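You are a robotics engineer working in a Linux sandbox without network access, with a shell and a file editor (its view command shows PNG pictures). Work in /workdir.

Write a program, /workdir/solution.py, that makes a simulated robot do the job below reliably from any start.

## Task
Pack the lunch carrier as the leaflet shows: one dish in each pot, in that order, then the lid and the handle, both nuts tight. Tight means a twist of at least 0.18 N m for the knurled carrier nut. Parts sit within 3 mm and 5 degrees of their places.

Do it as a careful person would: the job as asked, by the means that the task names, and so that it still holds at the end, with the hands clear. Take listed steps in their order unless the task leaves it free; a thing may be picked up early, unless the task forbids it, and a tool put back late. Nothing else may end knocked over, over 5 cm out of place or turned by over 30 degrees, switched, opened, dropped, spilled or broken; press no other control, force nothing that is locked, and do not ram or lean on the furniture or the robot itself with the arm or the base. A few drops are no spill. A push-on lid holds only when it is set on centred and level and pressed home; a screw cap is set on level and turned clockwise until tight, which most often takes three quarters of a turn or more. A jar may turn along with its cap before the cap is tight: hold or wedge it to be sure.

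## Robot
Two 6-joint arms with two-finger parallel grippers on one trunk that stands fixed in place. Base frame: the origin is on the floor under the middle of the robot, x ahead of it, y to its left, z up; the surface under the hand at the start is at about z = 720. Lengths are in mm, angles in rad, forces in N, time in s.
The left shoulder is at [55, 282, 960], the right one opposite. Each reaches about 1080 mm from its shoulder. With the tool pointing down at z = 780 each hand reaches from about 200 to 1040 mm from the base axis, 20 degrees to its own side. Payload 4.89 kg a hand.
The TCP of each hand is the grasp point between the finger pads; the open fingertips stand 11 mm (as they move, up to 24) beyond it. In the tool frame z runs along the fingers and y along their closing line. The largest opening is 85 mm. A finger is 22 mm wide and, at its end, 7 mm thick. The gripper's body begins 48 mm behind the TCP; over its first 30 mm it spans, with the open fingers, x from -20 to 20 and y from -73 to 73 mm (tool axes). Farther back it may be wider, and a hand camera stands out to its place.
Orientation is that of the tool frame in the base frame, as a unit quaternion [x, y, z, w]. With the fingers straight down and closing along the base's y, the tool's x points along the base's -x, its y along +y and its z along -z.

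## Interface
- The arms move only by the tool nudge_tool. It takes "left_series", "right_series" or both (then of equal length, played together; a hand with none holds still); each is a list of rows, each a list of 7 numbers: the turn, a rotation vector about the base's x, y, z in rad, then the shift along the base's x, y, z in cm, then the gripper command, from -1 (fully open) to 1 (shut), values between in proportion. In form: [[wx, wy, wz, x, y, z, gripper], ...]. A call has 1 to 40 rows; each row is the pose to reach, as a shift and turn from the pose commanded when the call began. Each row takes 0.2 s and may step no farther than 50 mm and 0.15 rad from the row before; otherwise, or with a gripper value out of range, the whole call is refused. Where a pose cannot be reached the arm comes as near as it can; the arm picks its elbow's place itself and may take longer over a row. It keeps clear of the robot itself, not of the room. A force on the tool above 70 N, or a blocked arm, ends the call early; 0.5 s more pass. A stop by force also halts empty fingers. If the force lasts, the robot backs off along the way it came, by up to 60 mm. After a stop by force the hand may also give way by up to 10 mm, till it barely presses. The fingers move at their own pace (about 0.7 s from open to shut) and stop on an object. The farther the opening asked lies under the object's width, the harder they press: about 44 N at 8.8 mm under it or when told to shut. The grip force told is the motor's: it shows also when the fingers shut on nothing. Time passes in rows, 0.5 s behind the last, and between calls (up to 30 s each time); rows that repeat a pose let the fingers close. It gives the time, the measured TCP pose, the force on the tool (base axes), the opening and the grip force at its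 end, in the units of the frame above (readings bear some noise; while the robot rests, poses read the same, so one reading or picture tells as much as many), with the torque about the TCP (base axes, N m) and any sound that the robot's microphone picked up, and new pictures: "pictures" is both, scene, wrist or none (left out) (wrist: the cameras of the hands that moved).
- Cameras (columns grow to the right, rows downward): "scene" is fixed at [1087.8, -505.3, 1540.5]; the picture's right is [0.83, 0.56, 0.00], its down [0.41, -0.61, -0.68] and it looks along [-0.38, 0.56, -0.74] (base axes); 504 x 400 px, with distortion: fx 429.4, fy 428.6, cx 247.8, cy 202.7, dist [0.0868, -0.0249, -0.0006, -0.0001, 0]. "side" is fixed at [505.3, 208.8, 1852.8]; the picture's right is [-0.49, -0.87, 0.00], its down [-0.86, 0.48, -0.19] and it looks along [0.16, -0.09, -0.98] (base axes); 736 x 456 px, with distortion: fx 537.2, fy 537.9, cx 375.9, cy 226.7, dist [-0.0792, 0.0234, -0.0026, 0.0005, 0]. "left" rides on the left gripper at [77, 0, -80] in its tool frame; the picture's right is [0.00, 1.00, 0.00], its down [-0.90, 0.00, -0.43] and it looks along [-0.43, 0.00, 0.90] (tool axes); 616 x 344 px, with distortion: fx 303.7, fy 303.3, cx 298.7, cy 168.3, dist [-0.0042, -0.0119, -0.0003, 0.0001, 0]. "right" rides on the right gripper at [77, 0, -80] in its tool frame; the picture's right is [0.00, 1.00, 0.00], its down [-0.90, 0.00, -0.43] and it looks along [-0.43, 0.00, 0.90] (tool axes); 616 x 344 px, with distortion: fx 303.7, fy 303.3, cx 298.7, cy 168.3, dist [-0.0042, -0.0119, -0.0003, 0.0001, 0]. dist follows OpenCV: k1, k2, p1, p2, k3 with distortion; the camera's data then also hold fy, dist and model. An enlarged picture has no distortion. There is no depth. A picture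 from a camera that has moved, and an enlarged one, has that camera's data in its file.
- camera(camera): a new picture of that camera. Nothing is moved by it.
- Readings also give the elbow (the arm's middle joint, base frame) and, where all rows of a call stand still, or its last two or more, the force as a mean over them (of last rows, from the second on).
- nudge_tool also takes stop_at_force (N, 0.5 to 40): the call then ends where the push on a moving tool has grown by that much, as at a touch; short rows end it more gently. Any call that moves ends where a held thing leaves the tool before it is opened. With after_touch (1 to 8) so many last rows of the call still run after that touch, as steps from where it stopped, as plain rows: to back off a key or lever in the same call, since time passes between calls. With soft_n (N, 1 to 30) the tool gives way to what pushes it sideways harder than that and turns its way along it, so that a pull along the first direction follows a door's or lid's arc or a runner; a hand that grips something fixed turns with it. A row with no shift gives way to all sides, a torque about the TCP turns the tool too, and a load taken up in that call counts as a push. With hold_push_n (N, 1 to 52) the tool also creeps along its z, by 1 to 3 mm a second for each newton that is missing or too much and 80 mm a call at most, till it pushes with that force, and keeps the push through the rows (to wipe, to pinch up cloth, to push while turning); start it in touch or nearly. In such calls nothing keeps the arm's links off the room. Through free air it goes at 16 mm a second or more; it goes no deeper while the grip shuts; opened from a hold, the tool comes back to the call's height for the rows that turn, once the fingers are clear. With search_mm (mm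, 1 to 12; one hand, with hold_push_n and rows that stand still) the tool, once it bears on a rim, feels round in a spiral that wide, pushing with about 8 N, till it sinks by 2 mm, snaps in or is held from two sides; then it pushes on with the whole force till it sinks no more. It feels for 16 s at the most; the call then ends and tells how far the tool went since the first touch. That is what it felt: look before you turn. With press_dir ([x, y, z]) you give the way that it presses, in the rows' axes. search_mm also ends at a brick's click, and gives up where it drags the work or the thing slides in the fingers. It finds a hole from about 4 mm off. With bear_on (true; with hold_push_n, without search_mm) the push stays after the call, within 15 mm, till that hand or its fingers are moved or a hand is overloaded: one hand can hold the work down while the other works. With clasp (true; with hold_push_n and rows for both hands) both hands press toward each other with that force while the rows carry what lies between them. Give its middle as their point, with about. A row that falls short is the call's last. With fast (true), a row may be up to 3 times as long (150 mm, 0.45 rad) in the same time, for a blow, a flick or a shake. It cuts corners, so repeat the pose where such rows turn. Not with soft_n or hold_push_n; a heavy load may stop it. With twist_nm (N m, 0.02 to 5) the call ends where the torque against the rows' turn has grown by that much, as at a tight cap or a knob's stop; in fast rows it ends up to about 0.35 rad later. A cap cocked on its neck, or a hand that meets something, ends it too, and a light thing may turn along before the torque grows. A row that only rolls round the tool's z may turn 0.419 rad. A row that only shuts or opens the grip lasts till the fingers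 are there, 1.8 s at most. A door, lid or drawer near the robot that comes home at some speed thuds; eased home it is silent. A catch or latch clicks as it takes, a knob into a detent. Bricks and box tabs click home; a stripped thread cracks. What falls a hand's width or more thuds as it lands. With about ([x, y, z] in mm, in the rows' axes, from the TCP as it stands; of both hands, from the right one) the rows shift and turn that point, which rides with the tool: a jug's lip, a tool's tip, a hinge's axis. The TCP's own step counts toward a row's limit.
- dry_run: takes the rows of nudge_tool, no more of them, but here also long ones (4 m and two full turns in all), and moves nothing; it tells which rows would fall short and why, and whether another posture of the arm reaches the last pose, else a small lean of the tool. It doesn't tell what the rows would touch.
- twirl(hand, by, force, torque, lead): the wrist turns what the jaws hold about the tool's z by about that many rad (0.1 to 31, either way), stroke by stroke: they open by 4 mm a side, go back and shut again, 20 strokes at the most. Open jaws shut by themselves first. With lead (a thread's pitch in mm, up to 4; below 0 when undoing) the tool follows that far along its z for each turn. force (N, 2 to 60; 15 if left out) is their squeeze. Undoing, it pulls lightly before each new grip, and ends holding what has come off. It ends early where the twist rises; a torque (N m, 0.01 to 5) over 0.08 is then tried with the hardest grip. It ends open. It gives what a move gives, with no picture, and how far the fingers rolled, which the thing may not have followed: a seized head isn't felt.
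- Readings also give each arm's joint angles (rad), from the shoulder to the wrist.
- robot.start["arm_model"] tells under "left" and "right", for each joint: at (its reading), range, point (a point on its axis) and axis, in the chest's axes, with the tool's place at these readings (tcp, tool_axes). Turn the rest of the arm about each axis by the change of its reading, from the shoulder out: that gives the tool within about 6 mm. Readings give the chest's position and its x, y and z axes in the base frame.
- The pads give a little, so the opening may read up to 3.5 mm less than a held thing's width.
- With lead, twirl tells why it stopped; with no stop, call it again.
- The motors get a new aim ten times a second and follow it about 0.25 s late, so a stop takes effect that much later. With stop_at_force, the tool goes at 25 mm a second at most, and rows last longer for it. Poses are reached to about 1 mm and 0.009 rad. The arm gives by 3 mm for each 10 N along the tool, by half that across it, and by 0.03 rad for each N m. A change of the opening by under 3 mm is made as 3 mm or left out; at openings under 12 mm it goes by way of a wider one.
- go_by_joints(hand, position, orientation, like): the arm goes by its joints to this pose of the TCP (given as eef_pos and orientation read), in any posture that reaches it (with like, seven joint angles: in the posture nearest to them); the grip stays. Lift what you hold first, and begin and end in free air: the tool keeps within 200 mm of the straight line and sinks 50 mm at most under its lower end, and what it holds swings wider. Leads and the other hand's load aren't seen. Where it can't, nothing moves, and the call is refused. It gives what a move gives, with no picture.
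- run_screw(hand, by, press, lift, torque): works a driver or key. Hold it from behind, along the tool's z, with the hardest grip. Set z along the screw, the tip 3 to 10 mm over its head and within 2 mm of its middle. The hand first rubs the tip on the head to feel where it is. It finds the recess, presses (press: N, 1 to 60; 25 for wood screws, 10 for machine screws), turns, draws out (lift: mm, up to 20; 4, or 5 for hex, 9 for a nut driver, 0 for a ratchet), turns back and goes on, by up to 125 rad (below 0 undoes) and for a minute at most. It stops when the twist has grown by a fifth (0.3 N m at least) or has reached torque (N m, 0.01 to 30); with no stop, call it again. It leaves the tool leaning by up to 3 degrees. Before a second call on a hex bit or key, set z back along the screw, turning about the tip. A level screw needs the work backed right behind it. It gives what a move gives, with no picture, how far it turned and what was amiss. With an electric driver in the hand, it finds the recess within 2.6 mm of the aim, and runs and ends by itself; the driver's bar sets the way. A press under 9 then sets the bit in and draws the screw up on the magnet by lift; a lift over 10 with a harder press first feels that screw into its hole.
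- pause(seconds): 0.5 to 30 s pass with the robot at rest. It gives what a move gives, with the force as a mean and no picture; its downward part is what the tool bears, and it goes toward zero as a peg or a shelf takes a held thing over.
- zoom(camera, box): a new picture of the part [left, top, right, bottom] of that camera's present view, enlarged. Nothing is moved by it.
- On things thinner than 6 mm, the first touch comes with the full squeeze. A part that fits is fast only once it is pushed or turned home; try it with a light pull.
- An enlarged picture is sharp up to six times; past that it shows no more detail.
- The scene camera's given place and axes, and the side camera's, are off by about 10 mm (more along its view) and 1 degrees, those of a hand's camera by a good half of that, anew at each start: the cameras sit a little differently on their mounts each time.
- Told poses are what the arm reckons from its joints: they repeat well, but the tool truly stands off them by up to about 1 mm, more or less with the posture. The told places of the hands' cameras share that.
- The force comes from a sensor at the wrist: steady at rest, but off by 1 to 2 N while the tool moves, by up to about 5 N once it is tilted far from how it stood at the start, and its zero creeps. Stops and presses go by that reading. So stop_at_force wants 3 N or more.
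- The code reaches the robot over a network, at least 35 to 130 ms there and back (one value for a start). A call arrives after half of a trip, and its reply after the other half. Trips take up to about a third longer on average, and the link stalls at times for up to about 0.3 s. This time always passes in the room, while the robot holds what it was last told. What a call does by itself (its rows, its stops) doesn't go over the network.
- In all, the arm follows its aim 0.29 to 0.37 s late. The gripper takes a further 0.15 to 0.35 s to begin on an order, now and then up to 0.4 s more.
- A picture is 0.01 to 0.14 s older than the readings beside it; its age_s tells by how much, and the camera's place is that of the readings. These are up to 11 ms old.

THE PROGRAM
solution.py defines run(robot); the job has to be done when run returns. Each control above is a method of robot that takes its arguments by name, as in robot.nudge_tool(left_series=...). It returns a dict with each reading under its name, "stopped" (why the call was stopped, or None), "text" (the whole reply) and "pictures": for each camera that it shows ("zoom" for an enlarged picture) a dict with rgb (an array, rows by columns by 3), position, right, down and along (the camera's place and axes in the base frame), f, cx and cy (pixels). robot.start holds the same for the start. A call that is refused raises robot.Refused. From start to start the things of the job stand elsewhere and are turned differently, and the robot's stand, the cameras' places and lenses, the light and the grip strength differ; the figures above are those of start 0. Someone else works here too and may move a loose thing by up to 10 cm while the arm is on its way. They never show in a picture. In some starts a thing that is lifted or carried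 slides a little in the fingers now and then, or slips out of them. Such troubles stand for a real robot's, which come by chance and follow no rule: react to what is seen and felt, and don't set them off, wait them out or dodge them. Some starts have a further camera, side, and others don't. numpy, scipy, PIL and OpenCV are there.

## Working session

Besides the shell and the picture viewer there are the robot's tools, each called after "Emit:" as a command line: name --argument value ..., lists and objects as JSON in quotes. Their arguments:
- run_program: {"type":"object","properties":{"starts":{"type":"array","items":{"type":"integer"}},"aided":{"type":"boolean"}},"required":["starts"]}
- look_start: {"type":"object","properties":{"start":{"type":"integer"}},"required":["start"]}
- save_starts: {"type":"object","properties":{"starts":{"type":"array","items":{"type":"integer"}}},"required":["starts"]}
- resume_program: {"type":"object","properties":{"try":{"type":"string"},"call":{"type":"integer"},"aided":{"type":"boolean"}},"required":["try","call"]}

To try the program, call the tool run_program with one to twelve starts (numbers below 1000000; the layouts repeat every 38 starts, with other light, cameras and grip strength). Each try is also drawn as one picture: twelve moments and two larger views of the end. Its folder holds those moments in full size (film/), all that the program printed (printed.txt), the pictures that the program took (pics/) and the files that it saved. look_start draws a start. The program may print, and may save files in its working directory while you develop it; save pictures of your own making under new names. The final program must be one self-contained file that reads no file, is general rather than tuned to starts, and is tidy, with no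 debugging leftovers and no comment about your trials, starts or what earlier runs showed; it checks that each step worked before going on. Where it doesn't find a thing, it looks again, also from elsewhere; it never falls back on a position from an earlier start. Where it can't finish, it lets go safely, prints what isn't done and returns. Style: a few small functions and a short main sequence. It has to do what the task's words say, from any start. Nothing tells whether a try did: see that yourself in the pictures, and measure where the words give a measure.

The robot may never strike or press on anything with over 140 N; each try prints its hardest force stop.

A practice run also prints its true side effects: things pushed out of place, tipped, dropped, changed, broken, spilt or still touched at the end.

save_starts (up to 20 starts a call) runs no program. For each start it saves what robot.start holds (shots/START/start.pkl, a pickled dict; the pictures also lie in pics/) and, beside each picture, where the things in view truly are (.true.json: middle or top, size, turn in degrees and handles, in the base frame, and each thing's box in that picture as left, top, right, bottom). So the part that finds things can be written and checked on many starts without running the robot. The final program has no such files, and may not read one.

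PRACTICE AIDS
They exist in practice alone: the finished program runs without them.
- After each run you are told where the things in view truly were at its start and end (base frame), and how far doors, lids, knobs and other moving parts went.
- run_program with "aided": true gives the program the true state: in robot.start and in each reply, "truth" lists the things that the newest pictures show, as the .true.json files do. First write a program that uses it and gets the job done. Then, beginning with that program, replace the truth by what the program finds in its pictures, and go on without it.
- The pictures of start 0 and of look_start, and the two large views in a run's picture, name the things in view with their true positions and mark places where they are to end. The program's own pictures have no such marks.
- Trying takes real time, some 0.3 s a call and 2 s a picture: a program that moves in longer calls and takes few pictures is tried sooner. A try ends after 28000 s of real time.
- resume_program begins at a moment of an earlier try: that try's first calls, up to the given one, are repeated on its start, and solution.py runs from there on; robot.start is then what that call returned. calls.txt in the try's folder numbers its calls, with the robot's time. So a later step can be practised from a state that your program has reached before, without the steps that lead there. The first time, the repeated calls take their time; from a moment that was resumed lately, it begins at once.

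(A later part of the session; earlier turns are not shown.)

```bash
cd /workdir && cat src/c_hand.py
```

```text
# ---------------------------------------------------------------- the arms

SAFE_HEIGHT = BOARD + 255       # here the hand and its load clear everything
LONGEST, MOST_SPIN, MOST_LEAN = 810, 2.35, 1.2
GENTLE = 1.3                    # N: holds a dish, and is far from denting it
FINGER_STEP = 3.1               # about the least that the opening can change by
FINEST = 0.42                   # mm a pixel: pictures are enlarged no further


def attitude(T):
    """The tool's lean from straight down, about x and y, and its spin about the vertical."""
    lean = swing(-Z, T[:3, 2])
    return np.r_[lean[:2], heading(pose(turn=-lean) @ T @ DOWN)]


def tool(place, lean_x=0, lean_y=0, spin=0):
    return pose(place, (lean_x, lean_y, 0)) @ turned(spin) @ DOWN


def backed(T, length):
    return T @ pose(-length * Z)


class Hand:
    def __init__(self, robot, side):
        self.robot, self.side, self.out = robot, side, 1 if side == 'left' else -1
        self.shoulder = np.add(robot.start['chest position'], robot.start['arm_model'][side]['point'][0])
        self.read(robot.start)
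        self.opening, self.load = 85, None
        self.lens = robot.start['pictures'][side]
        self.camera = inv(self.T) @ camera_pose(self.lens)
        self.mount, self.wood = np.eye(4), None     # the camera's error in place, and its colour of wood

    def read(self, reply):
        place, turn, self.moment, self.width, self.force = (
            reply[f'{self.side}_{name}'] for name in ('eef_pos', 'orientation', 'moment', 'grip_width', 'grip_force'))
        self.T = pose(place, Rotation.from_quat(turn).as_rotvec())

    def wrist(self, T):
        """The wrist's three joints for this pose, from the tool to the forearm."""
        last = T[:3, 3] - 242 * T[:3, 2]
        x, y, _ = last - self.shoulder
        bearing = math.atan2(y, x) + self.out * math.asin(134 / max(math.hypot(x, y), 134))
        across = np.array([-math.sin(bearing), math.cos(bearing), 0])
        middle = last - 100 * unit(np.cross(T[:3, 2], across))
        return np.array([last, middle, middle + self.out * 134 * across])

    def stretch(self, T):
        return norm(self.wrist(T)[2] - self.shoulder)

    def strain(self, T):
        """How awkward this pose is. The wrist is kept in from the left, where the table meets a wall."""
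        *lean, spin = attitude(T)
        stretch = self.stretch(T)
        if stretch > LONGEST or abs(spin) > MOST_SPIN or norm(lean) > MOST_LEAN:
            return math.inf
        return (max(stretch - 765, 0) + max(self.wrist(T)[0, 1] - 330, 0)) / 25 + 0.3 * abs(spin) + 1.5 * norm(lean)

    def eased(self, T):
        """The pose, leaning as much as it takes to be in reach."""
        axis = unit(np.cross(T[:3, 3] - self.shoulder, Z))
        leans = [pose(T[:3, 3], lean * axis) @ pose(turn=rotvec(T)) for lean in np.arange(0, 0.9, 0.03)]
        return next((U for U in leans if self.stretch(U) <= LONGEST), leans[-1])

    def play(self, steps, **guard):
        """Runs through these (pose, opening) steps in one call. Tells why it stopped, if it did."""
        rows = [np.r_[rotvec(T @ inv(self.T)), (T - self.T)[:3, 3] / 10,
                      np.clip(1 - (opening - 0.4) / 42.55, -1, 1)].tolist() for T, opening in steps]
        reply = self.robot.nudge_tool(**{self.side + '_series': rows}, **guard)
        self.read(reply)
        self.opening = steps[-1][1]
        return reply['stopped']

    def grip(self, opening):
        if opening != self.opening:
            self.play([(self.T, opening)] * 2)

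    def pinch(self, opening):
        """Closes on something soft by single small steps, since fingers that come at speed dent it."""
        for steps in (4, 3, 2, 1, 0, -1):
            if steps >= 0 or self.force < GENTLE:
                self.play([(self.T, opening + steps * FINGER_STEP)] * 5)

    def holds(self, kind):
        if kind in DISHES:
            return self.force > GENTLE / 3
        return self.force > GENTLE and abs(self.width - kind.grip.width) < 3

    def go(self, goal, step=40, touch=None):
        """Moves straight to the goal, by step mm a row. With touch, tells whether that force ended the move."""
        for _ in range(12):
            here, there = (np.r_[T[:3, 3], attitude(T)] for T in (self.T, goal))
            count = math.ceil(max(distance(self.T, goal) / step, norm((there - here)[3:]) / 0.14, 1))
            line = np.linspace(here, there, count + 1)[1:21]
            steps = [(tool(p[:3], *p[3:]), self.opening) for p in line]
            stopped = self.play(steps + steps[-1:], **({'stop_at_force': touch} if touch else {}))
            if self.load and not self.holds(self.load.kind):
                raise Trouble(f'the {self.load.kind.name} slipped out of the fingers')
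            if stopped and 'left the tool' not in stopped:
                if touch:
                    return True
                raise Trouble(f'the {self.side} arm was stopped: {stopped}')
            if not stopped and count == len(line):
                break
        if distance(self.T, goal) > 6:
            raise Trouble(f'the {self.side} arm fell short')
        return False

    def aloft(self, T):
        return self.eased(raised(T, max(SAFE_HEIGHT - T[2, 3], 0)))

    def travel(self, goal):
        """Goes up, across and down."""
        if norm((goal - self.T)[:2, 3]) > 40:
            for T in (self.T, goal):
                if T[2, 3] < SAFE_HEIGHT - 5:
                    self.go(self.aloft(T))
        self.go(goal)

    def park(self):
        home = tool((420, 330 * self.out, SAFE_HEIGHT + 65))
        if distance(self.T, home) > 10:
            self.travel(home)

    def look(self, points=None, margin=12):
        """A picture, enlarged about these points if any are given."""
        size = np.array(self.lens['rgb'].shape[1::-1])
        middle, share = size / 2, 1
        if points is not None:
            seen = apply(inv(self.T @ self.camera @ self.mount), points)
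            scale = self.lens['f'] / np.maximum(seen[:, 2:], 20)
            pixels = seen[:, :2] * scale + (self.lens['cx'], self.lens['cy'])
            low, high = np.clip([pixels.min(axis=0) - margin * scale.mean(), pixels.max(axis=0) + margin * scale.mean()],
                                0, size)
            middle, share = (low + high) / 2, np.clip(max(*(high - low) / size, FINEST * scale.mean()), 1 / 6, 1)
        corner = np.clip(middle - share * size / 2, 0, size - share * size)
        reply = self.robot.zoom(camera=self.side, box=np.r_[corner, corner + share * size].round(2).tolist())
        return View(reply['pictures']['zoom'], self)

    def calibrate(self, kind, foot):
        """Finds how the camera truly sits, from pictures of one part. Tells whether that worked."""
        low = foot + 215 * Z
        stations = [tool(low, spin=spin) for spin in (0, 2, -2)] + [tool(low + 185 * Z)]
        for spin, pitch in ((0, 0.5), (self.out * math.pi / 2, -0.3)):
            aimed = turned(spin) @ turned(pitch, Y) @ DOWN
            stations.append(pose(foot + kind.middle - apply(aimed @ self.camera, (430 - 150 * max(pitch, 0)) * Z)) @ aimed)
        self.travel(stations[0])
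        views = []
        for station in stations:
            self.go(self.eased(station))
            views.append(self.look(foot + circle(78, 20), 25))
        T = fit(kind, views, align(kind, views, pose(foot), with_mount=True), with_mount=True)
        T = fit(kind, views, best_spin(kind, views[:3], T), (5, 4, 3, 2, 2), with_mount=True)
        if match(kind, views, T) < 0.7:
            self.mount = np.eye(4)
            return False
        return True
```

```bash
cd /workdir && cat src/d_job.py
```

```text
# ---------------------------------------------------------------- knowing where things are

SURVEY = {'left': (320, 110), 'right': (-440, -270, -90)}       # the y of each survey picture
STEREO = ((-50, -90), (-50, 90)), ((15, -45), (-125, 45))       # pairs of stations about a part


class Table:
    """The two hands and all the parts, with what is known of their places."""

    def __init__(self, robot):
        self.hands = [Hand(robot, side) for side in ('left', 'right')]
        self.frame, self.lid, self.handle = Part(FRAME), Part(LID), Part(HANDLE)
        self.pots, self.nuts = [Part(POT) for _ in DISHES], [Part(NUT), Part(NUT)]
        self.dishes = [Part(kind) for kind in DISHES]
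        self.parts = [self.frame, *self.pots, self.lid, self.handle, *self.dishes[::-1], *self.nuts]
        self.flat_places = []

    def others(self, part):
        return [other for other in self.parts if other is not part and other.known]

    def call_on(self, hand):
        """Gets the other hand out of this one's way."""
        for other in self.hands:
            if other is not hand:
                other.park()

    def survey(self, round):
        views = []
        for hand in self.hands:
            self.call_on(hand)
            for y in SURVEY[hand.side]:
                hand.travel(hand.eased(tool((600 + 70 * round, y - 35 * round * hand.out, 1100), 0, 0.1 + 0.1 * round)))
                views.append(hand.look())
            if hand.wood is None:
                hand.wood = wood_colour([view for view in views if view.hand is hand])
        return views

    def calibrate(self, views):
        """Each hand's camera is checked on a pot or the lid, one that stands near the robot."""
        marks = [(kind, foot) for kind, count in ((POT, 5), (LID, 1))
                 for foot in islice(sightings(kind, views, BOARD), count) if foot[1] < 370]
        for hand in self.hands[::-1]:
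            self.call_on(hand)
            marks.sort(key=lambda mark: norm(mark[1][:2] - (550, 250 * hand.out)))
            if not any(hand.calibrate(*mark) for mark in marks[:3]):
                raise Trouble(f'the {hand.side} camera could not be calibrated')

    def stack(self, part):
        """The parts that are on this one's rods."""
        return [other for other in self.parts if other.on is part and other.kind.entry is not None]

    def mark(self, part):
        """What the part is told by: a loaded frame by its topmost pot, lid or handle."""
        return max((other for other in self.stack(part) if other.kind.eared),
                   key=lambda other: other.local[2, 3], default=part)

    def fit_carrier(self, views, T, free):
        """Fits the frame together with its stack, which has some play and so counts for less."""
        stack = self.stack(self.frame)
        carrier = replace(FRAME, pieces=FRAME.pieces + [replace(piece, T=part.local @ piece.T, weight=0.3)
                                                        for part in stack for piece in part.kind.pieces])
        for view in views:
            view.behind([other for other in self.others(self.frame) if other not in stack])
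        T = fit(carrier, views, T, free=free)
        return T, match(carrier, views, T)

    def measure(self, part, views):
        """The part's pose in these views, and how well it matches."""
        mark, guess = self.mark(part), part.T
        T, score = recognise(mark.kind, [view.behind(self.others(mark)) for view in views], mark.T)
        if mark is part:
            return T, score
        T = pose((*T[:2, 3], guess[2, 3]), heading(nearest_spin(FRAME, T, guess)) * Z)
        return max((self.fit_carrier(views, start, (0, 0, 1, 1, 1, 1))
                    for start in (guess, T, T @ turned(0.05), T @ turned(-0.05))), key=lambda result: result[1])

    def examine(self, part, hand=None, pairs=STEREO):
        """Measures the part from two sides, near where it is thought to be. Gives the views if it is there."""
        x, y, _ = part.middle
        hand = hand or min(self.hands, key=lambda hand: norm(hand.shoulder - part.middle))
        self.call_on(hand)
        tall = part.points[:, 2].max() > 800        # then the hand leans, or its fingers would hide the top
        middle = np.array([min(x, 900) + 25 * tall, min(y, max(240, y - 130)), SAFE_HEIGHT + 75.0 * tall])
        excess = max(hand.stretch(tool(middle + (-50, -90 * hand.out, 0), 0, -0.25 * tall)) - LONGEST, 0)
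        middle[:2] += min(excess, 60) * unit(hand.shoulder[:2] - middle[:2])
        for pair in pairs:
            views = []
            stations = [tool(middle + (*step, 0), 0, -0.25 * tall) for step in pair]
            for station in sorted(stations, key=lambda T: distance(T, hand.T)):
                hand.travel(hand.eased(station))
                views.append(hand.look(np.vstack([part.points, self.mark(part).points]), 22))
            T, score = self.measure(part, views)
            twins = [other for other in self.others(part) if other.kind is part.kind and distance(other.T, T) < 15]
            if score > GOOD_MATCH and not twins:
                part.T = nearest_spin(part.kind, T, part.T)
                return views
        return None

    def spot(self, part, views):
        """Examines the likeliest places in the survey till the part is found."""
        mark = self.mark(part)
        rise = 0 if mark is part else mark.local[2, 3]
        taken = [other.middle[:2] for other in self.others(part) if other.on is not part]
        feet = sightings(mark.kind, views, BOARD + rise)
        for foot in islice((foot for foot in feet if all(norm(foot[:2] - t) > 30 for t in taken)), 5):
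            part.on, part.local = None, pose(foot - rise * Z)
            if self.examine(part, pairs=STEREO[:1]):
                return True
        part.local = None
        return False

    def find(self, parts, views=None):
        for round in range(3):
            views = views or self.survey(round)
            parts, views = [part for part in parts if not self.spot(part, views)], None
            if not parts:
                return
        raise GiveUp(f'the {parts[0].kind.name} is not to be found')

    def see(self, part, hand=None):
        """Measures the part anew. If it has gone it is looked for, and the step in hand starts over."""
        views = self.examine(part, hand)
        if not views:
            if part.seat is not None:
                part.on, part.local = None, self.frame.T @ part.seat
            if part.seat is None or not self.examine(part, pairs=STEREO[:1]):
                self.find([part])
            raise Trouble(f'the {part.kind.name} was not where it had been')
        return views

    def take_stock(self):
        views = self.survey(0)
        self.calibrate(views)
        self.find(self.parts, views)
        self.pots.sort(key=lambda pot: distance(pot.T, self.frame.T))
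        self.nuts.sort(key=lambda nut: nut.T[1, 3])
        self.flat_places = [part.T[:3, 3] for part in (*self.pots, self.lid, self.handle) if tilt(part.T) < 0.01]


# ---------------------------------------------------------------- moving the parts

APPROACH, LIFT = 70, 40
PEEK = {LID: (-25, 0, 0), HANDLE: (0, 25, 0)}       # tool shifts that bring a rod into sight past the part
NUDGES = (0, 0), (1.1, 0), (-1.1, 0), (0, 1.1), (0, -1.1), (2.2, 0), (-2.2, 0)      # along the tool's x and y


def awkwardness(hand, part, solids, T, grasp, opening, rise):
    """The cost of holding the part at T by this grasp and lifting it; infinite where that cannot be done."""
    at = T @ grasp
    strain = hand.strain(at)
    if strain == math.inf or max(hand.stretch(backed(at, APPROACH)), hand.stretch(raised(at, rise))) > LONGEST:
        return math.inf
    points, wrist = gripper(opening)[1], hand.wrist(at)
    heights = apply(at, points)[:, 2]
    floor = np.where(points[:, 2] > -30, apply(T, part.kind.points)[:, 2].min() + 1.5, BOARD + 12)
    if (heights < floor).any() or wrist[:, 2].min() < BOARD + 80:
        return math.inf
    swept = np.vstack([apply(backed(at, length), points) for length in (0, APPROACH / 2, APPROACH)])
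    room = min(clearance(solids, swept[swept[:, 2] < SAFE_HEIGHT - 30]), clearance(solids, wrist) - 60)
    return strain + 8 / room if room > 1 else math.inf


def plan(table, part, goals, rise, daring):
    """The best hand and grasp to bring the part to one of the goals: (hand, grasp, start, goal)."""
    kind, options = part.kind, []
    starts, ends = ([T @ turned(a) for T in poses for a in around(kind.spins)] for poses in ([part.T], goals))
    at_start, at_end = (solids_of([other for other in table.others(part) if other.on is not part
                                   and min(distance(other.T, T) for T in poses) < 380]) for poses in ([part.T], goals))

    def best(poses, solids, opening, lift):
        costs = [awkwardness(hand, part, solids, T, grasp, opening, lift) + daring * np.random.random() for T in poses]
        return min(costs), int(np.argmin(costs))

    for hand in table.hands:
        for swivel, spin, lean, axis in kind.grip.ways:
            grasp = kind.grip.pose(swivel, spin, lean, axis)
            take, start = best(starts, at_start, kind.grip.wide, LIFT)
            leave, end = best(ends, at_end, kind.grip.loose, rise) if take < math.inf else (math.inf, 0)
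            options.append((take + leave + 2 * abs(lean) + 3 * abs(math.sin(swivel)), hand, grasp, starts[start], ends[end]))
    cost, *choice = min(options, key=lambda option: option[0])
    return choice if cost < math.inf else None


def take(table, hand, part, grasp, start):
    kind, part.T = part.kind, start
    views = table.see(part, hand)
    if distance(part.T, start) > 8 or norm(rotvec(inv(start) @ part.T)) > 0.25:
        raise Trouble(f'the {kind.name} has shifted')
    hand.grip(kind.grip.wide)
    hand.travel(backed(part.T @ grasp, APPROACH))
    views.append(hand.look(part.points).behind(table.others(part)))
    T, score = recognise(kind, views, part.T, 0.7)
    T = nearest_spin(kind, T, part.T)
    if score < FAIR_MATCH or distance(T, part.T) > 8 or norm(rotvec(inv(T) @ part.T)) > 0.25:
        raise Trouble(f'the {kind.name} has shifted')
    part.T = part.home = T
    hand.go(backed(T @ grasp, 32))
    if hand.go(T @ grasp, step=3, touch=4) and distance(hand.T, T @ grasp) > 3:
        raise Trouble(f'the fingers met something beside the {kind.name}')
    (hand.pinch if kind in DISHES else hand.grip)(kind.grip.squeeze)
    if not hand.holds(kind):
        raise Trouble(f'the fingers missed the {kind.name}')
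    part.rest_on(hand)
    hand.load = part


def pick(table, hand, part, grasp, start):
    take(table, hand, part, grasp, start)
    hand.go(raised(hand.T, LIFT), step=10)


def held_pose(part, view):
    """How the part sits in the fingers."""
    kind, eye = part.kind, view.eye[:3, 3]
    free = 1, 1, kind in (POT, LID), 1, 1, 1
    T = max((fit(kind, [view], start, free=free) for start in (part.T, align(kind, [view], part.T, 24))),
            key=lambda T: match(kind, [view], T))
    if kind.eared:
        T = polish(kind, [view], T, free)
    if match(kind, [view], T) < FAIR_MATCH:
        raise Trouble(f'the {kind.name} has slipped')
    if kind in DISHES:      # a squeezed dish looks smaller, so only its bearing is trusted
        return pose(eye + unit(apply(T, kind.middle) - eye) * norm(part.middle - eye) - part.middle) @ part.T
    return T


def check_load(table, hand, part):
    """Measures how the part sits in the fingers and where the frame's rods stand, in one picture."""
    view = hand.look()
    part.T = held_pose(part, view)
    T, score = table.fit_carrier([view], table.frame.T, (0, 0, 1, 1, 1, 0))
    if score < FAIR_MATCH:
        raise Trouble('the frame has shifted')
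    table.frame.T = T
    view.behind(table.others(table.frame))
    table.frame.T = fit(replace(FRAME, pieces=THREADS), [view], T, (4, 3, 2, 2), (0, 0, 0, 1, 1, 0))


def hover_height(seat):
    """How far above its seat a part is checked."""
    return ROD_TOP + 14 - seat[2, 3]


def insert(table, hand, part, seat):
    """Lowers the held part along the rods to its seat, a pose in the frame."""
    frame, kind, hover = table.frame, part.kind, hover_height(seat)

    def aim(lift, nudge=(0, 0)):
        return raised(frame.T @ seat @ inv(part.local), lift) @ pose((*nudge, 0))

    def lift():
        return (inv(frame.T) @ part.T)[2, 3] - seat[2, 3]

    if kind in DISHES:
        free, stages = 36, [(6, 4), (0, 1.5)]
    else:
        meeting = ROD_TOP - seat[2, 3] - kind.entry
        free, stages = meeting + 4, [(meeting - 5, 0.7), (5, 5), (-1.5, 1.5)]
    for nudge in NUDGES:
        hand.travel(hand.eased(aim(hover) @ pose(PEEK.get(kind, (0, 0, 0)))))
        check_load(table, hand, part)
        hand.go(hand.eased(aim(hover - 4, nudge)))
        hand.go(aim(free, nudge), step=20)
        for height, step in stages:
            if hand.go(aim(height, nudge), step, touch=4):
                break
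        if lift() < 2.5:
            return
        hand.go(hand.eased(raised(hand.T, hover - lift())), step=10)
    raise Trouble(f'the {kind.name} does not go home')


def set_down(hand, part, place):
    """Lowers the held part till it stands at this pose, or touches something."""
    goal = place @ inv(part.local)
    hand.travel(raised(goal, LIFT))
    if not hand.go(raised(goal, 8), step=4, touch=4):
        hand.go(raised(goal, -2), step=1.5, touch=3)


def release(hand, onto=None):
    part, hand.load = hand.load, None
    hand.grip(part.kind.grip.loose)
    part.rest_on(onto)
    hand.go(raised(hand.T, 35), step=12)
    hand.go(hand.aloft(hand.T))
    hand.grip(85)


def let_go(table):
    """Puts back what a hand still holds, and raises the hands."""
    for hand in table.hands:
        part = hand.load
        if part and hand.holds(part.kind):
            set_down(hand, part, part.home)
            release(hand)
        elif part:
            part.on, part.local, hand.load = None, pose((*part.T[:2, 3], BOARD), rotvec(part.home)), None
        if hand.T[2, 3] < SAFE_HEIGHT - 5:
            if hand.force > GENTLE / 3:
                hand.grip(min(hand.width + 8, 85))
            hand.go(backed(hand.T, 25), step=10)
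            hand.go(hand.aloft(hand.T))
        hand.grip(85)


def seated(table, part, slack):
    """A dish has room in its pot, and is allowed this much slack."""
    M = inv(table.frame.T @ part.seat) @ part.T
    if part.kind in DISHES:
        return norm(M[:2, 3]) < slack and abs(M[2, 3]) < 5 and tilt(M) < 0.25
    return norm(M[:2, 3]) < 3 and abs(M[2, 3]) < 3 and tilt(M) < 0.14


def resting(kind, place, lean, bearing):
    T = turned(bearing) @ turned(lean, Y)
    return pose(place - apply(T, kind.points)[:, 2].min() * Z) @ T


def restage(table, part, daring):
    """Stands the part in a better place: upright or, if it is a nut that lies far over, on its rim."""
    kind, solids = part.kind, solids_of(table.others(part))
    places = [place for place in table.flat_places if clearance(solids, place + kind.points) > 20]
    places.sort(key=lambda place: max(hand.stretch(tool(place)) for hand in table.hands))
    choice = plan(table, part, [pose(place) for place in places[:3]], LIFT, daring)
    if not choice and kind is NUT:
        choice = plan(table, part, [resting(kind, place, 0.85, a) for place in places[:2] for a in around(6)], LIFT, daring)
    if not choice:
        raise Trouble(f'no way to grasp the {kind.name}')
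    hand, grasp, start, end = choice
    pick(table, hand, part, grasp, start)
    set_down(hand, part, end)
    release(hand)
    return hand


def carry(table, part, daring):
    """Brings the part to its seat, or restages it if no grasp serves both ends."""
    rise = LIFT if part.kind in DISHES else hover_height(part.seat)      # a dish may lean on its way down
    choice = plan(table, part, [table.frame.T @ part.seat], rise, daring)
    if not choice:
        return restage(table, part, daring)
    hand, grasp, start, end = choice
    seat = inv(table.frame.T) @ end
    table.see(table.frame, hand)
    pick(table, hand, part, grasp, start)
    insert(table, hand, part, seat)
    release(hand, table.frame)
    part.local = seat
    return hand


def pack(table, part, seat):
    """Works at the part till it is seen in its seat."""
    part.seat, hand, troubles = seat, None, 0
    for attempt in range(12):
        try:
            if attempt:
                let_go(table)
                table.see(table.frame, hand)
                table.see(part, hand)
            if seated(table, part, 2.5 if attempt < 3 else 25):
                part.rest_on(table.frame)
                part.local = nearest_spin(part.kind, seat, part.local)
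                return
            hand = carry(table, part, 0.7 * troubles)
        except Trouble as trouble:
            print(f'Trying again: {trouble}.')
            hand, troubles = None, troubles + 1
    raise GiveUp(f'the {part.kind.name} could not be put in its place')


def stacking_list(table):
    """The leaflet's order: each part with its seat in the frame."""
    for level, (pot, food) in enumerate(zip(table.pots, table.dishes)):
        yield pot, pose((POT_SEAT + level * POT_STEP) * Z)
        yield food, pose((POT_SEAT + level * POT_STEP + POT_FLOOR) * Z)
    yield table.lid, pose(LID_SEAT * Z)
    yield table.handle, pose(HANDLE_SEAT * Z)
```

```bash
cd /workdir && cat src/e_nuts.py src/f_main.py && cat dev/build.py dev/wrap.py dev/x2.py dev/lib.py dev/sub.py
```

```text
# ---------------------------------------------------------------- turning the nuts

STROKE = 0.5        # the fingers clear the handle within this angle, either way
SNUG, FIRM, AMPLE = 0.13, 0.24, 0.38        # twists in N m; the task asks for 0.18


class Turner:
    """A hand at a nut on its rod. It turns the nut in short strokes and holds it in between,
    so that the carrier does not turn along with the other nut."""

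    def __init__(self, table, hand, nut):
        self.handle, self.hand, self.nut = table.handle, hand, nut
        self.snug = self.tight = False
        nut.local = pose(nut.local[:3, 3]) @ turned(math.pi * (nut.local[0, 3] > 0))    # camera outward
        leans = [x * X + y * Y for x in np.linspace(-0.3, 0.3, 21) for y in np.linspace(-0.4, 0, 14)]
        self.grasp = min((NUT.grip.pose(0, 0, norm(lean), unit(lean)) for lean in leans), key=self.awkwardness)

    def awkwardness(self, grasp):
        stretch = max(self.hand.stretch(self.nut.T @ turned(a) @ grasp) for a in (-STROKE, 0, STROKE))
        return max(stretch + 5 - LONGEST, 0) + norm(grasp[:2, 2] * (30, 60))

    def at(self, angle, lift=0):
        return raised(self.nut.T @ turned(angle) @ self.grasp, lift)

    def on_thread(self, angle):
        return self.at(angle, (angle - STROKE) / math.tau * NUT_PITCH), self.hand.opening

    def measure(self, lift=0):
        """Measures the nut from both ends of the stroke."""
        hand, nut, views = self.hand, self.nut, []
        hand.grip(NUT.grip.loose)
        for angle in (-STROKE, STROKE):
            hand.travel(hand.eased(self.at(angle, lift)))
            views.append(hand.look(nut.points, 8).behind([self.handle]))
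        T = fit(NUT, views, nut.T, (6, 5, 4, 3, 2, 2), (0, 0, 0, 1, 1, 1))
        if match(NUT, views, T) < FAIR_MATCH:
            raise Trouble('a nut is not where it had been')
        nut.T = T

    def take_hold(self, opening):
        self.hand.grip(NUT.grip.loose)
        self.hand.go(self.at(STROKE))
        self.hand.grip(opening)
        if abs(self.hand.width - NUT.grip.width) > 2.5:
            raise Trouble('the fingers missed a nut')

    def arrive(self):
        self.measure(30)
        self.hand.go(self.hand.eased(self.at(0, 20)))
        if self.hand.go(self.at(0), step=3, touch=4):
            raise Trouble('the fingers met something beside a nut')
        self.measure()
        self.take_hold(NUT.grip.squeeze)

    def run_down(self):
        """One quick, light stroke, which ends where the nut comes to bear."""
        self.take_hold(NUT.grip.squeeze)
        self.snug = bool(self.hand.play([self.on_thread(a) for a in np.linspace(STROKE, -STROKE, 9)[1:]], twist_nm=SNUG))
        self.nut.local[2, 3] = max(self.nut.local[2, 3] - STROKE / math.pi * NUT_PITCH, NUT_SEAT - 1)

    def twist(self, angle):
        self.hand.play([self.on_thread(angle)] * 5)
        return self.hand.moment[2]

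    def tighten(self):
        """One slow stroke with the hardest grip. The nut is tight when it withstands the twist."""
        self.hand.grip(NUT.grip.loose)
        self.hand.go(self.at(STROKE))
        zero, twists = self.twist(STROKE), []
        self.take_hold(0)
        for angle in np.linspace(STROKE, -STROKE, 26)[1:]:
            twists.append(self.twist(angle) - zero)
            self.tight = len(twists) > 3 and (min(twists[-4:]) > FIRM or min(twists[-2:]) > AMPLE)
            if self.tight:
                return


def face_robot(table, daring):
    """Turns the carrier by its handle, if need be, so that each hand has one rod on its side."""
    frame, handle = table.frame, table.handle
    skew = heading(frame.T) % math.pi - math.pi / 2
    if abs(skew) < 0.45:
        return
    choice = plan(table, handle, [handle.T @ turned(-skew)], 0, daring)
    if not choice:
        raise Trouble('no way to grasp the handle')
    hand, grasp, start, end = choice
    take(table, hand, handle, grasp, start)
    start, held = frame.T, inv(frame.T) @ hand.T
    try:
        for angle in np.linspace(0, heading(inv(handle.T) @ end), 13)[1:]:
            frame.T = start @ turned(angle)
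            hand.go(frame.T @ held, step=3)
    finally:
        release(hand, frame)
        handle.local = nearest_spin(HANDLE, handle.seat, handle.local)
    table.see(frame)


def start_nuts(table):
    """Sets a nut on each rod."""
    left = math.copysign(1, table.frame.T[1, 0])
    for nut, side in zip(table.nuts, (-left, left)):
        if nut.on is table.frame:
            table.see(nut)
        if nut.on is not table.frame or norm(nut.local[:2, 3] - (side * ROD_X, 0)) > 4:
            pack(table, nut, pose((side * ROD_X, 0, NUT_START)))


def turn_nuts(table):
    """Both nuts go down in step, or the first would lever up the lid."""
    nuts = sorted(table.nuts, key=lambda nut: -nut.T[1, 3])
    turners = [Turner(table, hand, nut) for hand, nut in zip(table.hands, nuts)]
    try:
        for turner in turners:
            turner.arrive()
        for _ in range(55):
            for turner in turners:
                if not turner.snug:
                    turner.run_down()
                elif not turner.tight and all(each.snug for each in turners):
                    turner.tighten()
    finally:
        for hand in table.hands:
            hand.grip(NUT.grip.loose)
    for turner in turners:
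        turner.measure()
        if not turner.tight or turner.nut.local[2, 3] > NUT_SEAT + 2.5:
            raise Trouble('a nut is not down and tight')


def fasten(table):
    for attempt in range(5):
        try:
            let_go(table)
            table.see(table.frame)
            face_robot(table, 0.7 * attempt)
            start_nuts(table)
            return turn_nuts(table)
        except Trouble as trouble:
            print(f'Trying again: {trouble}.')
    raise GiveUp('the nuts could not be tightened')


def withdraw(table):
    for _ in range(3):
        try:
            let_go(table)
            for hand in table.hands:
                hand.park()
            return
        except Trouble as trouble:
            print(f'Trying again: {trouble}.')


def run(robot):
    table = Table(robot)
    try:
        table.take_stock()
        for part, seat in stacking_list(table):
            pack(table, part, seat)
        fasten(table)
        print('The carrier is packed, and both nuts are tight.')
    except (GiveUp, Trouble, robot.Refused) as reason:
        print(f'The job is not done: {reason}.')
    withdraw(table)
"""build.py [dev [RUN CALL]] : concatenates src into solution.py"""
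import sys,glob,pickle,numpy as np
s=''.join(open(f).read() for f in sorted(glob.glob('/workdir/src/*.py')))
if len(sys.argv)>1:
    s+=open('/workdir/dev/wrap.py').read(); res=st=None
    def plain(x):
        if isinstance(x,np.ndarray): return x.tolist()
        if isinstance(x,dict): return {k:plain(v) for k,v in x.items()}
        if isinstance(x,(list,tuple)): return [plain(v) for v in x]
        return x
    if len(sys.argv)>3:
        res=pickle.dumps(plain(pickle.load(open(f'/workdir/runs/{sys.argv[2]}/log.pkl','rb'))['states'][int(sys.argv[3])]))
        s0=pickle.load(open('/workdir/shots/0/start.pkl','rb')); st=pickle.dumps({k:s0[k] for k in('arm_model','chest position')})
    s+=f'_RESUME={res!r}\n_START={st!r}\n'
    if len(sys.argv)>4: s+=open(sys.argv[4]).read()
open('/workdir/solution.py','w').write(s); compile(s,'solution.py','exec'); print(len(s.split('\n')),'lines')


# ================= development wrapper =================
import pickle as _pickle, time as _time, sys as _sys
np.set_printoptions(precision=2, suppress=True, linewidth=200)
_S = dict(clock=0, calls=0, pics=0, truth=[], log=[], table=None)
_F = open('log.txt', 'w'); _print = print
def _log(*a): _print('[%4d %5.0f p%d]' % (_S['calls'], _S['clock'], _S['pics']), *a, file=_F); _F.flush()
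def print(*a): _log('>>>', *a); _print('[%d]' % _S['calls'], *a)
class _Spy:
    def __init__(s, r): s._r = r; s.start = r.start; s.Refused = r.Refused
    def __getattr__(s, n):
        def call(**kw):
            r = getattr(s._r, n)(**kw); _S['calls'] += 1; _S['clock'] = r.get('clock', _S['clock']); _S['last'] = r
            if r.get('pictures'): _S['pics'] += 1; _S['truth'] = r.get('truth', [])
            extra = [l for l in r['text'].split('\n') if l and not l.startswith(('left_', 'right_', 'chest', 'clock', 'left j', 'right j', 'stopped'))] if n == 'nudge_tool' else []
            if r.get('stopped') or extra:
                side = 'left' if 'left_series' in kw else 'right'
                _log('   stop', side, (r.get('stopped') or '')[:60], r[side + '_eef_pos'], r[side + '_wrist_force'], r[side + '_grip_width'], str(extra)[:150])
            return r
        return call
def _err(kind, T):
    c = apply(T, kind.middle); ts = [t for t in _S['truth'] if t['name'].endswith(kind.name)]
    s = '%s yaw %.1f tilt %.1f' % (T[:3, 3].round(1), math.degrees(math.atan2(T[1, 0], T[0, 0])), math.degrees(tilt(T)))
    if not ts: return s
    t = min(ts, key=lambda t: norm(c - t['centre']))
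    return s + ' ERR %s yaw %.1f tilt %.1f' % ((c - t['centre']).round(1), (math.degrees(math.atan2(T[1, 0], T[0, 0])) - t['yaw'] + 90) % 180 - 90 if kind.eared else 0, math.degrees(tilt(T)) - t['tilt'])
_View = View.__init__
def _vi(s, picture, hand):
    _View(s, picture, hand); s.n = _S['calls']
    _S.setdefault('pix', {})[s.n] = dict(picture, rgb=cv2.imencode('.png', picture['rgb'])[1], side=hand.side, T=hand.T, width=hand.width)
View.__init__ = _vi
def _keep(tag, kind, views, T0, T, score):
    _S['log'].append(dict(tag=tag, kind=kind.name, views=[(v.n, v.hand.mount, v.hidden_by) for v in views], T0=T0, T=T, score=score, truth=_S['truth']))
_recognise = recognise
def recognise(kind, views, guess, *a):
    t0 = _time.process_time(); T, score = _recognise(kind, views, guess, *a); _keep('rec', kind, views, guess, T, score)
    _log(' see', kind.name, views[0].hand.side, 'match %.2f' % score, _err(kind, T), '%.1fs' % (_time.process_time() - t0)); return T, score
_cal = Hand.calibrate
def _calibrate(s, kind, foot):
    ok = _cal(s, kind, foot); _log('calibrate', s.side, kind.name, foot, ok, s.mount[:3, 3], np.degrees(rotvec(s.mount))); return ok
Hand.calibrate = _calibrate
_plan = plan
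def plan(table, part, goals, *a):
    t0 = _time.process_time(); c = _plan(table, part, goals, *a)
    _log('PLAN', part.kind.name, len(goals), c and (c[0].side, attitude(c[2] @ c[1]), attitude(c[3] @ c[1])), '%.1fs' % (_time.process_time() - t0)); return c
_match = match
def match(kind, views, T, *a):
    q = _match(kind, views, T, *a); who = _sys._getframe(1).f_code.co_name
    if who in ('held_pose', 'fit_carrier', 'calibrate', 'measure'):
        _keep(who, kind, views, T, T, q); _S.setdefault('q', []).append('%s %.2f' % (kind.name, q))
        if who in ('calibrate', 'measure'): _log('  ', who, kind.name, '%.2f' % q, _err(kind, T))
    return q
_check_load = check_load
def check_load(table, hand, part):
    a, b = part.T, table.frame.T; _S['q'] = []
    try: _check_load(table, hand, part)
    finally: _log('   load', _S['q'][-2:], 'w', hand.width, hand.force, 'd', (inv(a) @ part.T)[:3, 3], np.degrees(rotvec(inv(a) @ part.T)), 'frame d', (table.frame.T - b)[:2, 3], '|', _err(part.kind, part.T).split('ERR')[-1], '|', _err(FRAME, table.frame.T).split('ERR')[-1])
_release = release
def release(hand, onto=None):
    part = hand.load; _log('   release', part.kind.name, (inv(onto.T) @ part.T)[:3, 3] if onto else part.T[:3, 3], 'gf', _S['last'].get(hand.side + '_grip_force')); _release(hand, onto)
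def _state(table):
    idx = {id(p): i for i, p in enumerate(table.parts)}
    return dict(parts=[(p.local, idx.get(id(p.on))) for p in table.parts], pots=[idx[id(p)] for p in table.pots], nuts=[idx[id(p)] for p in table.nuts],
                hands=[(h.mount, h.wood, h.opening) for h in table.hands], flat=table.flat_places)
_pack = pack
def pack(table, part, seat):
    if part.on is table.frame and _RESUME: part.seat = seat; return
    _S.setdefault('states', {})[_S['calls']] = _state(table); _log('PACK', part.kind.name); _pack(table, part, seat); _S['states'][_S['calls']] = _state(table)
_tighten = Turner.tighten; _twist = Turner.twist
def _tw(s, a):
    m = _twist(s, a); _S['tw'].append(m); return m
def _ti(s):
    _S['tw'] = []
    try: _tighten(s)
    finally: _log('tighten', s.hand.side, 'strokes', getattr(s, 'n', 0), ' '.join('%.2f' % (m - _S['tw'][0]) for m in _S['tw'][1:]), s.tight)
    if s.tight: print('tight', s.hand.side, getattr(s, 'n', 0), '%.2f' % (max(_S['tw']) - _S['tw'][0]))
    s.n = getattr(s, 'n', 0) + (len(_S['tw']) - 1) / 25
_down = Turner.run_down
def _rd(s): _down(s); s.n = getattr(s, 'n', 0) + 1
Turner.twist, Turner.tighten, Turner.run_down = _tw, _ti, _rd
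_measure = Table.measure
def _me(s, part, views):
    T, q = _measure(s, part, views)
    if s.mark(part) is not part: _log('   carrier %.2f' % q, _err(FRAME, T))
    return T, q
Table.measure = _me
_turn_nuts = turn_nuts
def turn_nuts(table):
    _S.setdefault('states', {})[_S['calls']] = _state(table); _log('TURN'); _turn_nuts(table)
_fasten = fasten
def fasten(table):
    _S.setdefault('states', {})[_S['calls']] = _state(table); _log('FASTEN'); _fasten(table); _log('nuts', [n.local[:3, 3] for n in table.nuts])
_stock = Table.take_stock
def _take_stock(table):
    _S['table'] = table
    if not _RESUME: return _stock(table)
    st = _pickle.loads(_RESUME)
    for p, (local, on) in zip(table.parts, st['parts']): p.local, p.on = (None if local is None else np.array(local)), None if on is None else table.parts[on]
    table.pots, table.nuts = [table.parts[i] for i in st['pots']], [table.parts[i] for i in st['nuts']]
    for h, (m, w, o) in zip(table.hands, st['hands']): h.mount, h.wood, h.opening = np.array(m), np.array(w), o
    table.flat_places = [np.array(T) if np.ndim(T) == 1 else np.array(T)[:3, 3] for T in st['flat']]
Table.take_stock = _take_stock
_run = run
def run(robot):
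    if _RESUME:
        for k, v in _pickle.loads(_START).items(): robot.start.setdefault(k, v)
        if 'left' not in (robot.start.get('pictures') or {}) or 'right' not in robot.start['pictures']:
            robot.start['pictures'] = {s: robot.camera(camera=s)['pictures'][s] for s in ('left', 'right')}
    try: _run(_Spy(robot))
    finally:
        print('END %.0f s' % _S['clock']); _pickle.dump({k: _S.get(k) for k in ('log', 'pix', 'states')}, open('log.pkl', 'wb'))

def _run(robot):
    table = Table(robot); table.take_stock()
    part = table.dishes[0]; kind = part.kind
    hand, grasp, start, end = plan(table, part, [pose((920.3, 160, 730))], 40, 0)
    print(hand.side, attitude(start @ grasp))
    part.T = start; views = table.see(part, hand); hand.grip(kind.grip.wide)
    hand.travel(backed(part.T @ grasp, APPROACH)); hand.go(backed(part.T @ grasp, 32)); hand.go(part.T @ grasp, step=3, touch=4)
    def pic(n): cv2.imwrite('g%d.png' % n, cv2.resize(hand.robot.zoom(camera=hand.side, box=[150, 120, 450, 344])['pictures']['zoom']['rgb'][..., ::-1], None, fx=1, fy=1))
    for k, seq in enumerate(([72, 59, 56, 53, 50], [72, 59, 56, 53, 50], [72, 50.5], [72, 59, 56, 53, 50], [72, 50.5], [72, 59, 56, 53, 50])):
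        out = []
        for w in seq:
            hand.grip(w); a = _S['last'][hand.side + '_grip_force']; hand.play([(hand.T, w)] * 8)
            out.append('%.1f>%.1f: %.1f %.1f' % (w, hand.width, a, _S['last'][hand.side + '_grip_force']))
            if w == 72 or w == seq[-1]: pic(2 * k + (w != 72))
        print(kind.name, ' | '.join(out))
    hand.go(raised(hand.T, 10), step=2); print(_S['last'][hand.side + '_grip_force'], hand.width); pic(12)
    hand.go(raised(hand.T, 20), step=15); print(_S['last'][hand.side + '_grip_force'], hand.width); pic(13)
    hand.go(raised(hand.T, -30), step=5)
    hand.grip(kind.grip.wide); hand.go(backed(hand.T, 60)); hand.go(hand.aloft(hand.T)); hand.grip(85); table.see(part, hand)
import sys,glob,pickle,time,os
os.environ.setdefault('OMP_NUM_THREADS','1'); os.environ.setdefault('OPENBLAS_NUM_THREADS','1')
sys.path.insert(0,'/workdir')
for f in sorted(glob.glob('/workdir/src/*.py')): exec(compile(open(f).read(),f,'exec'))
from truth import truth
np.set_printoptions(precision=2,suppress=True,linewidth=200)
class FakeHand:
    def __init__(s): s.mount=np.eye(4); s.wood=np.zeros(3)
def kind_of(name):
    for k in [FRAME,POT,LID,HANDLE,NUT]+DISHES:
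        if name.endswith(k.name): return k
def tpose(t): return pose([*t['centre'][:2],t['centre'][2]-t['size'][2]/2],Z*math.radians(t['yaw']))
def load6(run):
    hands={'left':FakeHand(),'right':FakeHand()}; out=[]
    for e in pickle.load(open(run+'/log.pkl','rb')):
        pic=dict(e['pic']); pic['rgb']=cv2.imdecode(pic['rgb'],1)
        if e['tag']=='pair':
            k=norm(np.array(e['t']['centre'])-pic['position'])/pic['f']/float(os.environ.get('MMPX',0.42))
            if k<1:
                pic['rgb']=cv2.resize(pic['rgb'],None,fx=k,fy=k,interpolation=cv2.INTER_AREA); pic['f']*=k; pic['cx']=(pic['cx']+.5)*k-.5; pic['cy']=(pic['cy']+.5)*k-.5
        h=hands[e['side']]; h.T=np.eye(4); h.T[:3,:3]=e['R']; h.T[:3,3]=e['p']; h.width=e['w']
        v=View(pic,h); v.rgb=pic['rgb']; v.tag,v.t,v.side=e['tag'],e['t'],e['side']; out.append(v)
    return out
def draw(kind,T,v,scale=1,im=None):
    if im is None: im=cv2.resize(v.rgb,None,fx=scale,fy=scale,interpolation=cv2.INTER_CUBIC)
    for p in trace(kind,T,v)[1]: cv2.circle(im,tuple(np.round(((p+.5)*scale-.5)*16).astype(int)),12,(255,0,255),-1,cv2.LINE_AA,4)
    return im
def tile(ims,out,cols=3):
    h=max(i.shape[0] for i in ims); w=max(i.shape[1] for i in ims)
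    W=np.zeros((h*((len(ims)+cols-1)//cols),w*cols,3),np.uint8)
    for k,i in enumerate(ims): W[h*(k//cols):h*(k//cols)+i.shape[0],w*(k%cols):w*(k%cols)+i.shape[1]]=i
    if os.path.exists(out): os.remove(out)
    cv2.imwrite(out,W[...,::-1])
def loadlog(run):
    L=pickle.load(open('/workdir/runs/'+run+'/log.pkl','rb')); cache={}
    def view(n,mount,hidden):
        pic=dict(L['pix'][n]); pic['rgb']=cv2.imdecode(pic['rgb'],1)
        h=FakeHand(); h.T,h.width,h.mount,h.side=pic['T'],pic['width'],mount,pic['side']
        v=View(pic,h); v.rgb=pic['rgb']; v.hidden_by=hidden; v.n=n; return v
    for e in L['log']:
        e['get']=lambda e=e:[view(*x) for x in e['views']]; e['run']=run; e['K']=kind_of(e['kind']); e['n']=e['views'][-1][0]
        ts=[t for t in e['truth'] if t['name'].endswith(e['kind'])]
        e['t']=min(ts,key=lambda t:norm(apply(e['T'],e['K'].middle)-t['centre'])) if ts else None
    return L['log']
def crop(kind,T,v,size=400,marks=True,pad=1.35):
    p=v.project(apply(T,kind.points)); c=(p.max(0)+p.min(0))/2; r=(p.max(0)-p.min(0)).max()/2*pad; k=size/2/r
    im=cv2.warpAffine(v.rgb,np.array([[k,0,size/2-k*c[0]],[0,k,size/2-k*c[1]]]),(size,size),flags=cv2.INTER_CUBIC)
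    if marks:
        for q in trace(kind,T,v)[1]: cv2.circle(im,tuple(np.round(((q-c)*k+size/2)*16).astype(int)),20,(255,0,255),-1,cv2.LINE_AA,4)
    return im
def sub(p,*pairs):
    p='/workdir/'+p; s=open(p).read()
    for a,b in pairs:
        assert s.count(a)==1,(p,a,s.count(a)); s=s.replace(a,b)
    open(p,'w').write(s)
def redo(p,start,end,new):
    p='/workdir/'+p; s=open(p).read(); assert s.count(start)==1,(start,s.count(start)); i=s.index(start); j=s.index(end,i+1) if end else len(s)
    open(p,'w').write(s[:i]+new+s[j:])
```

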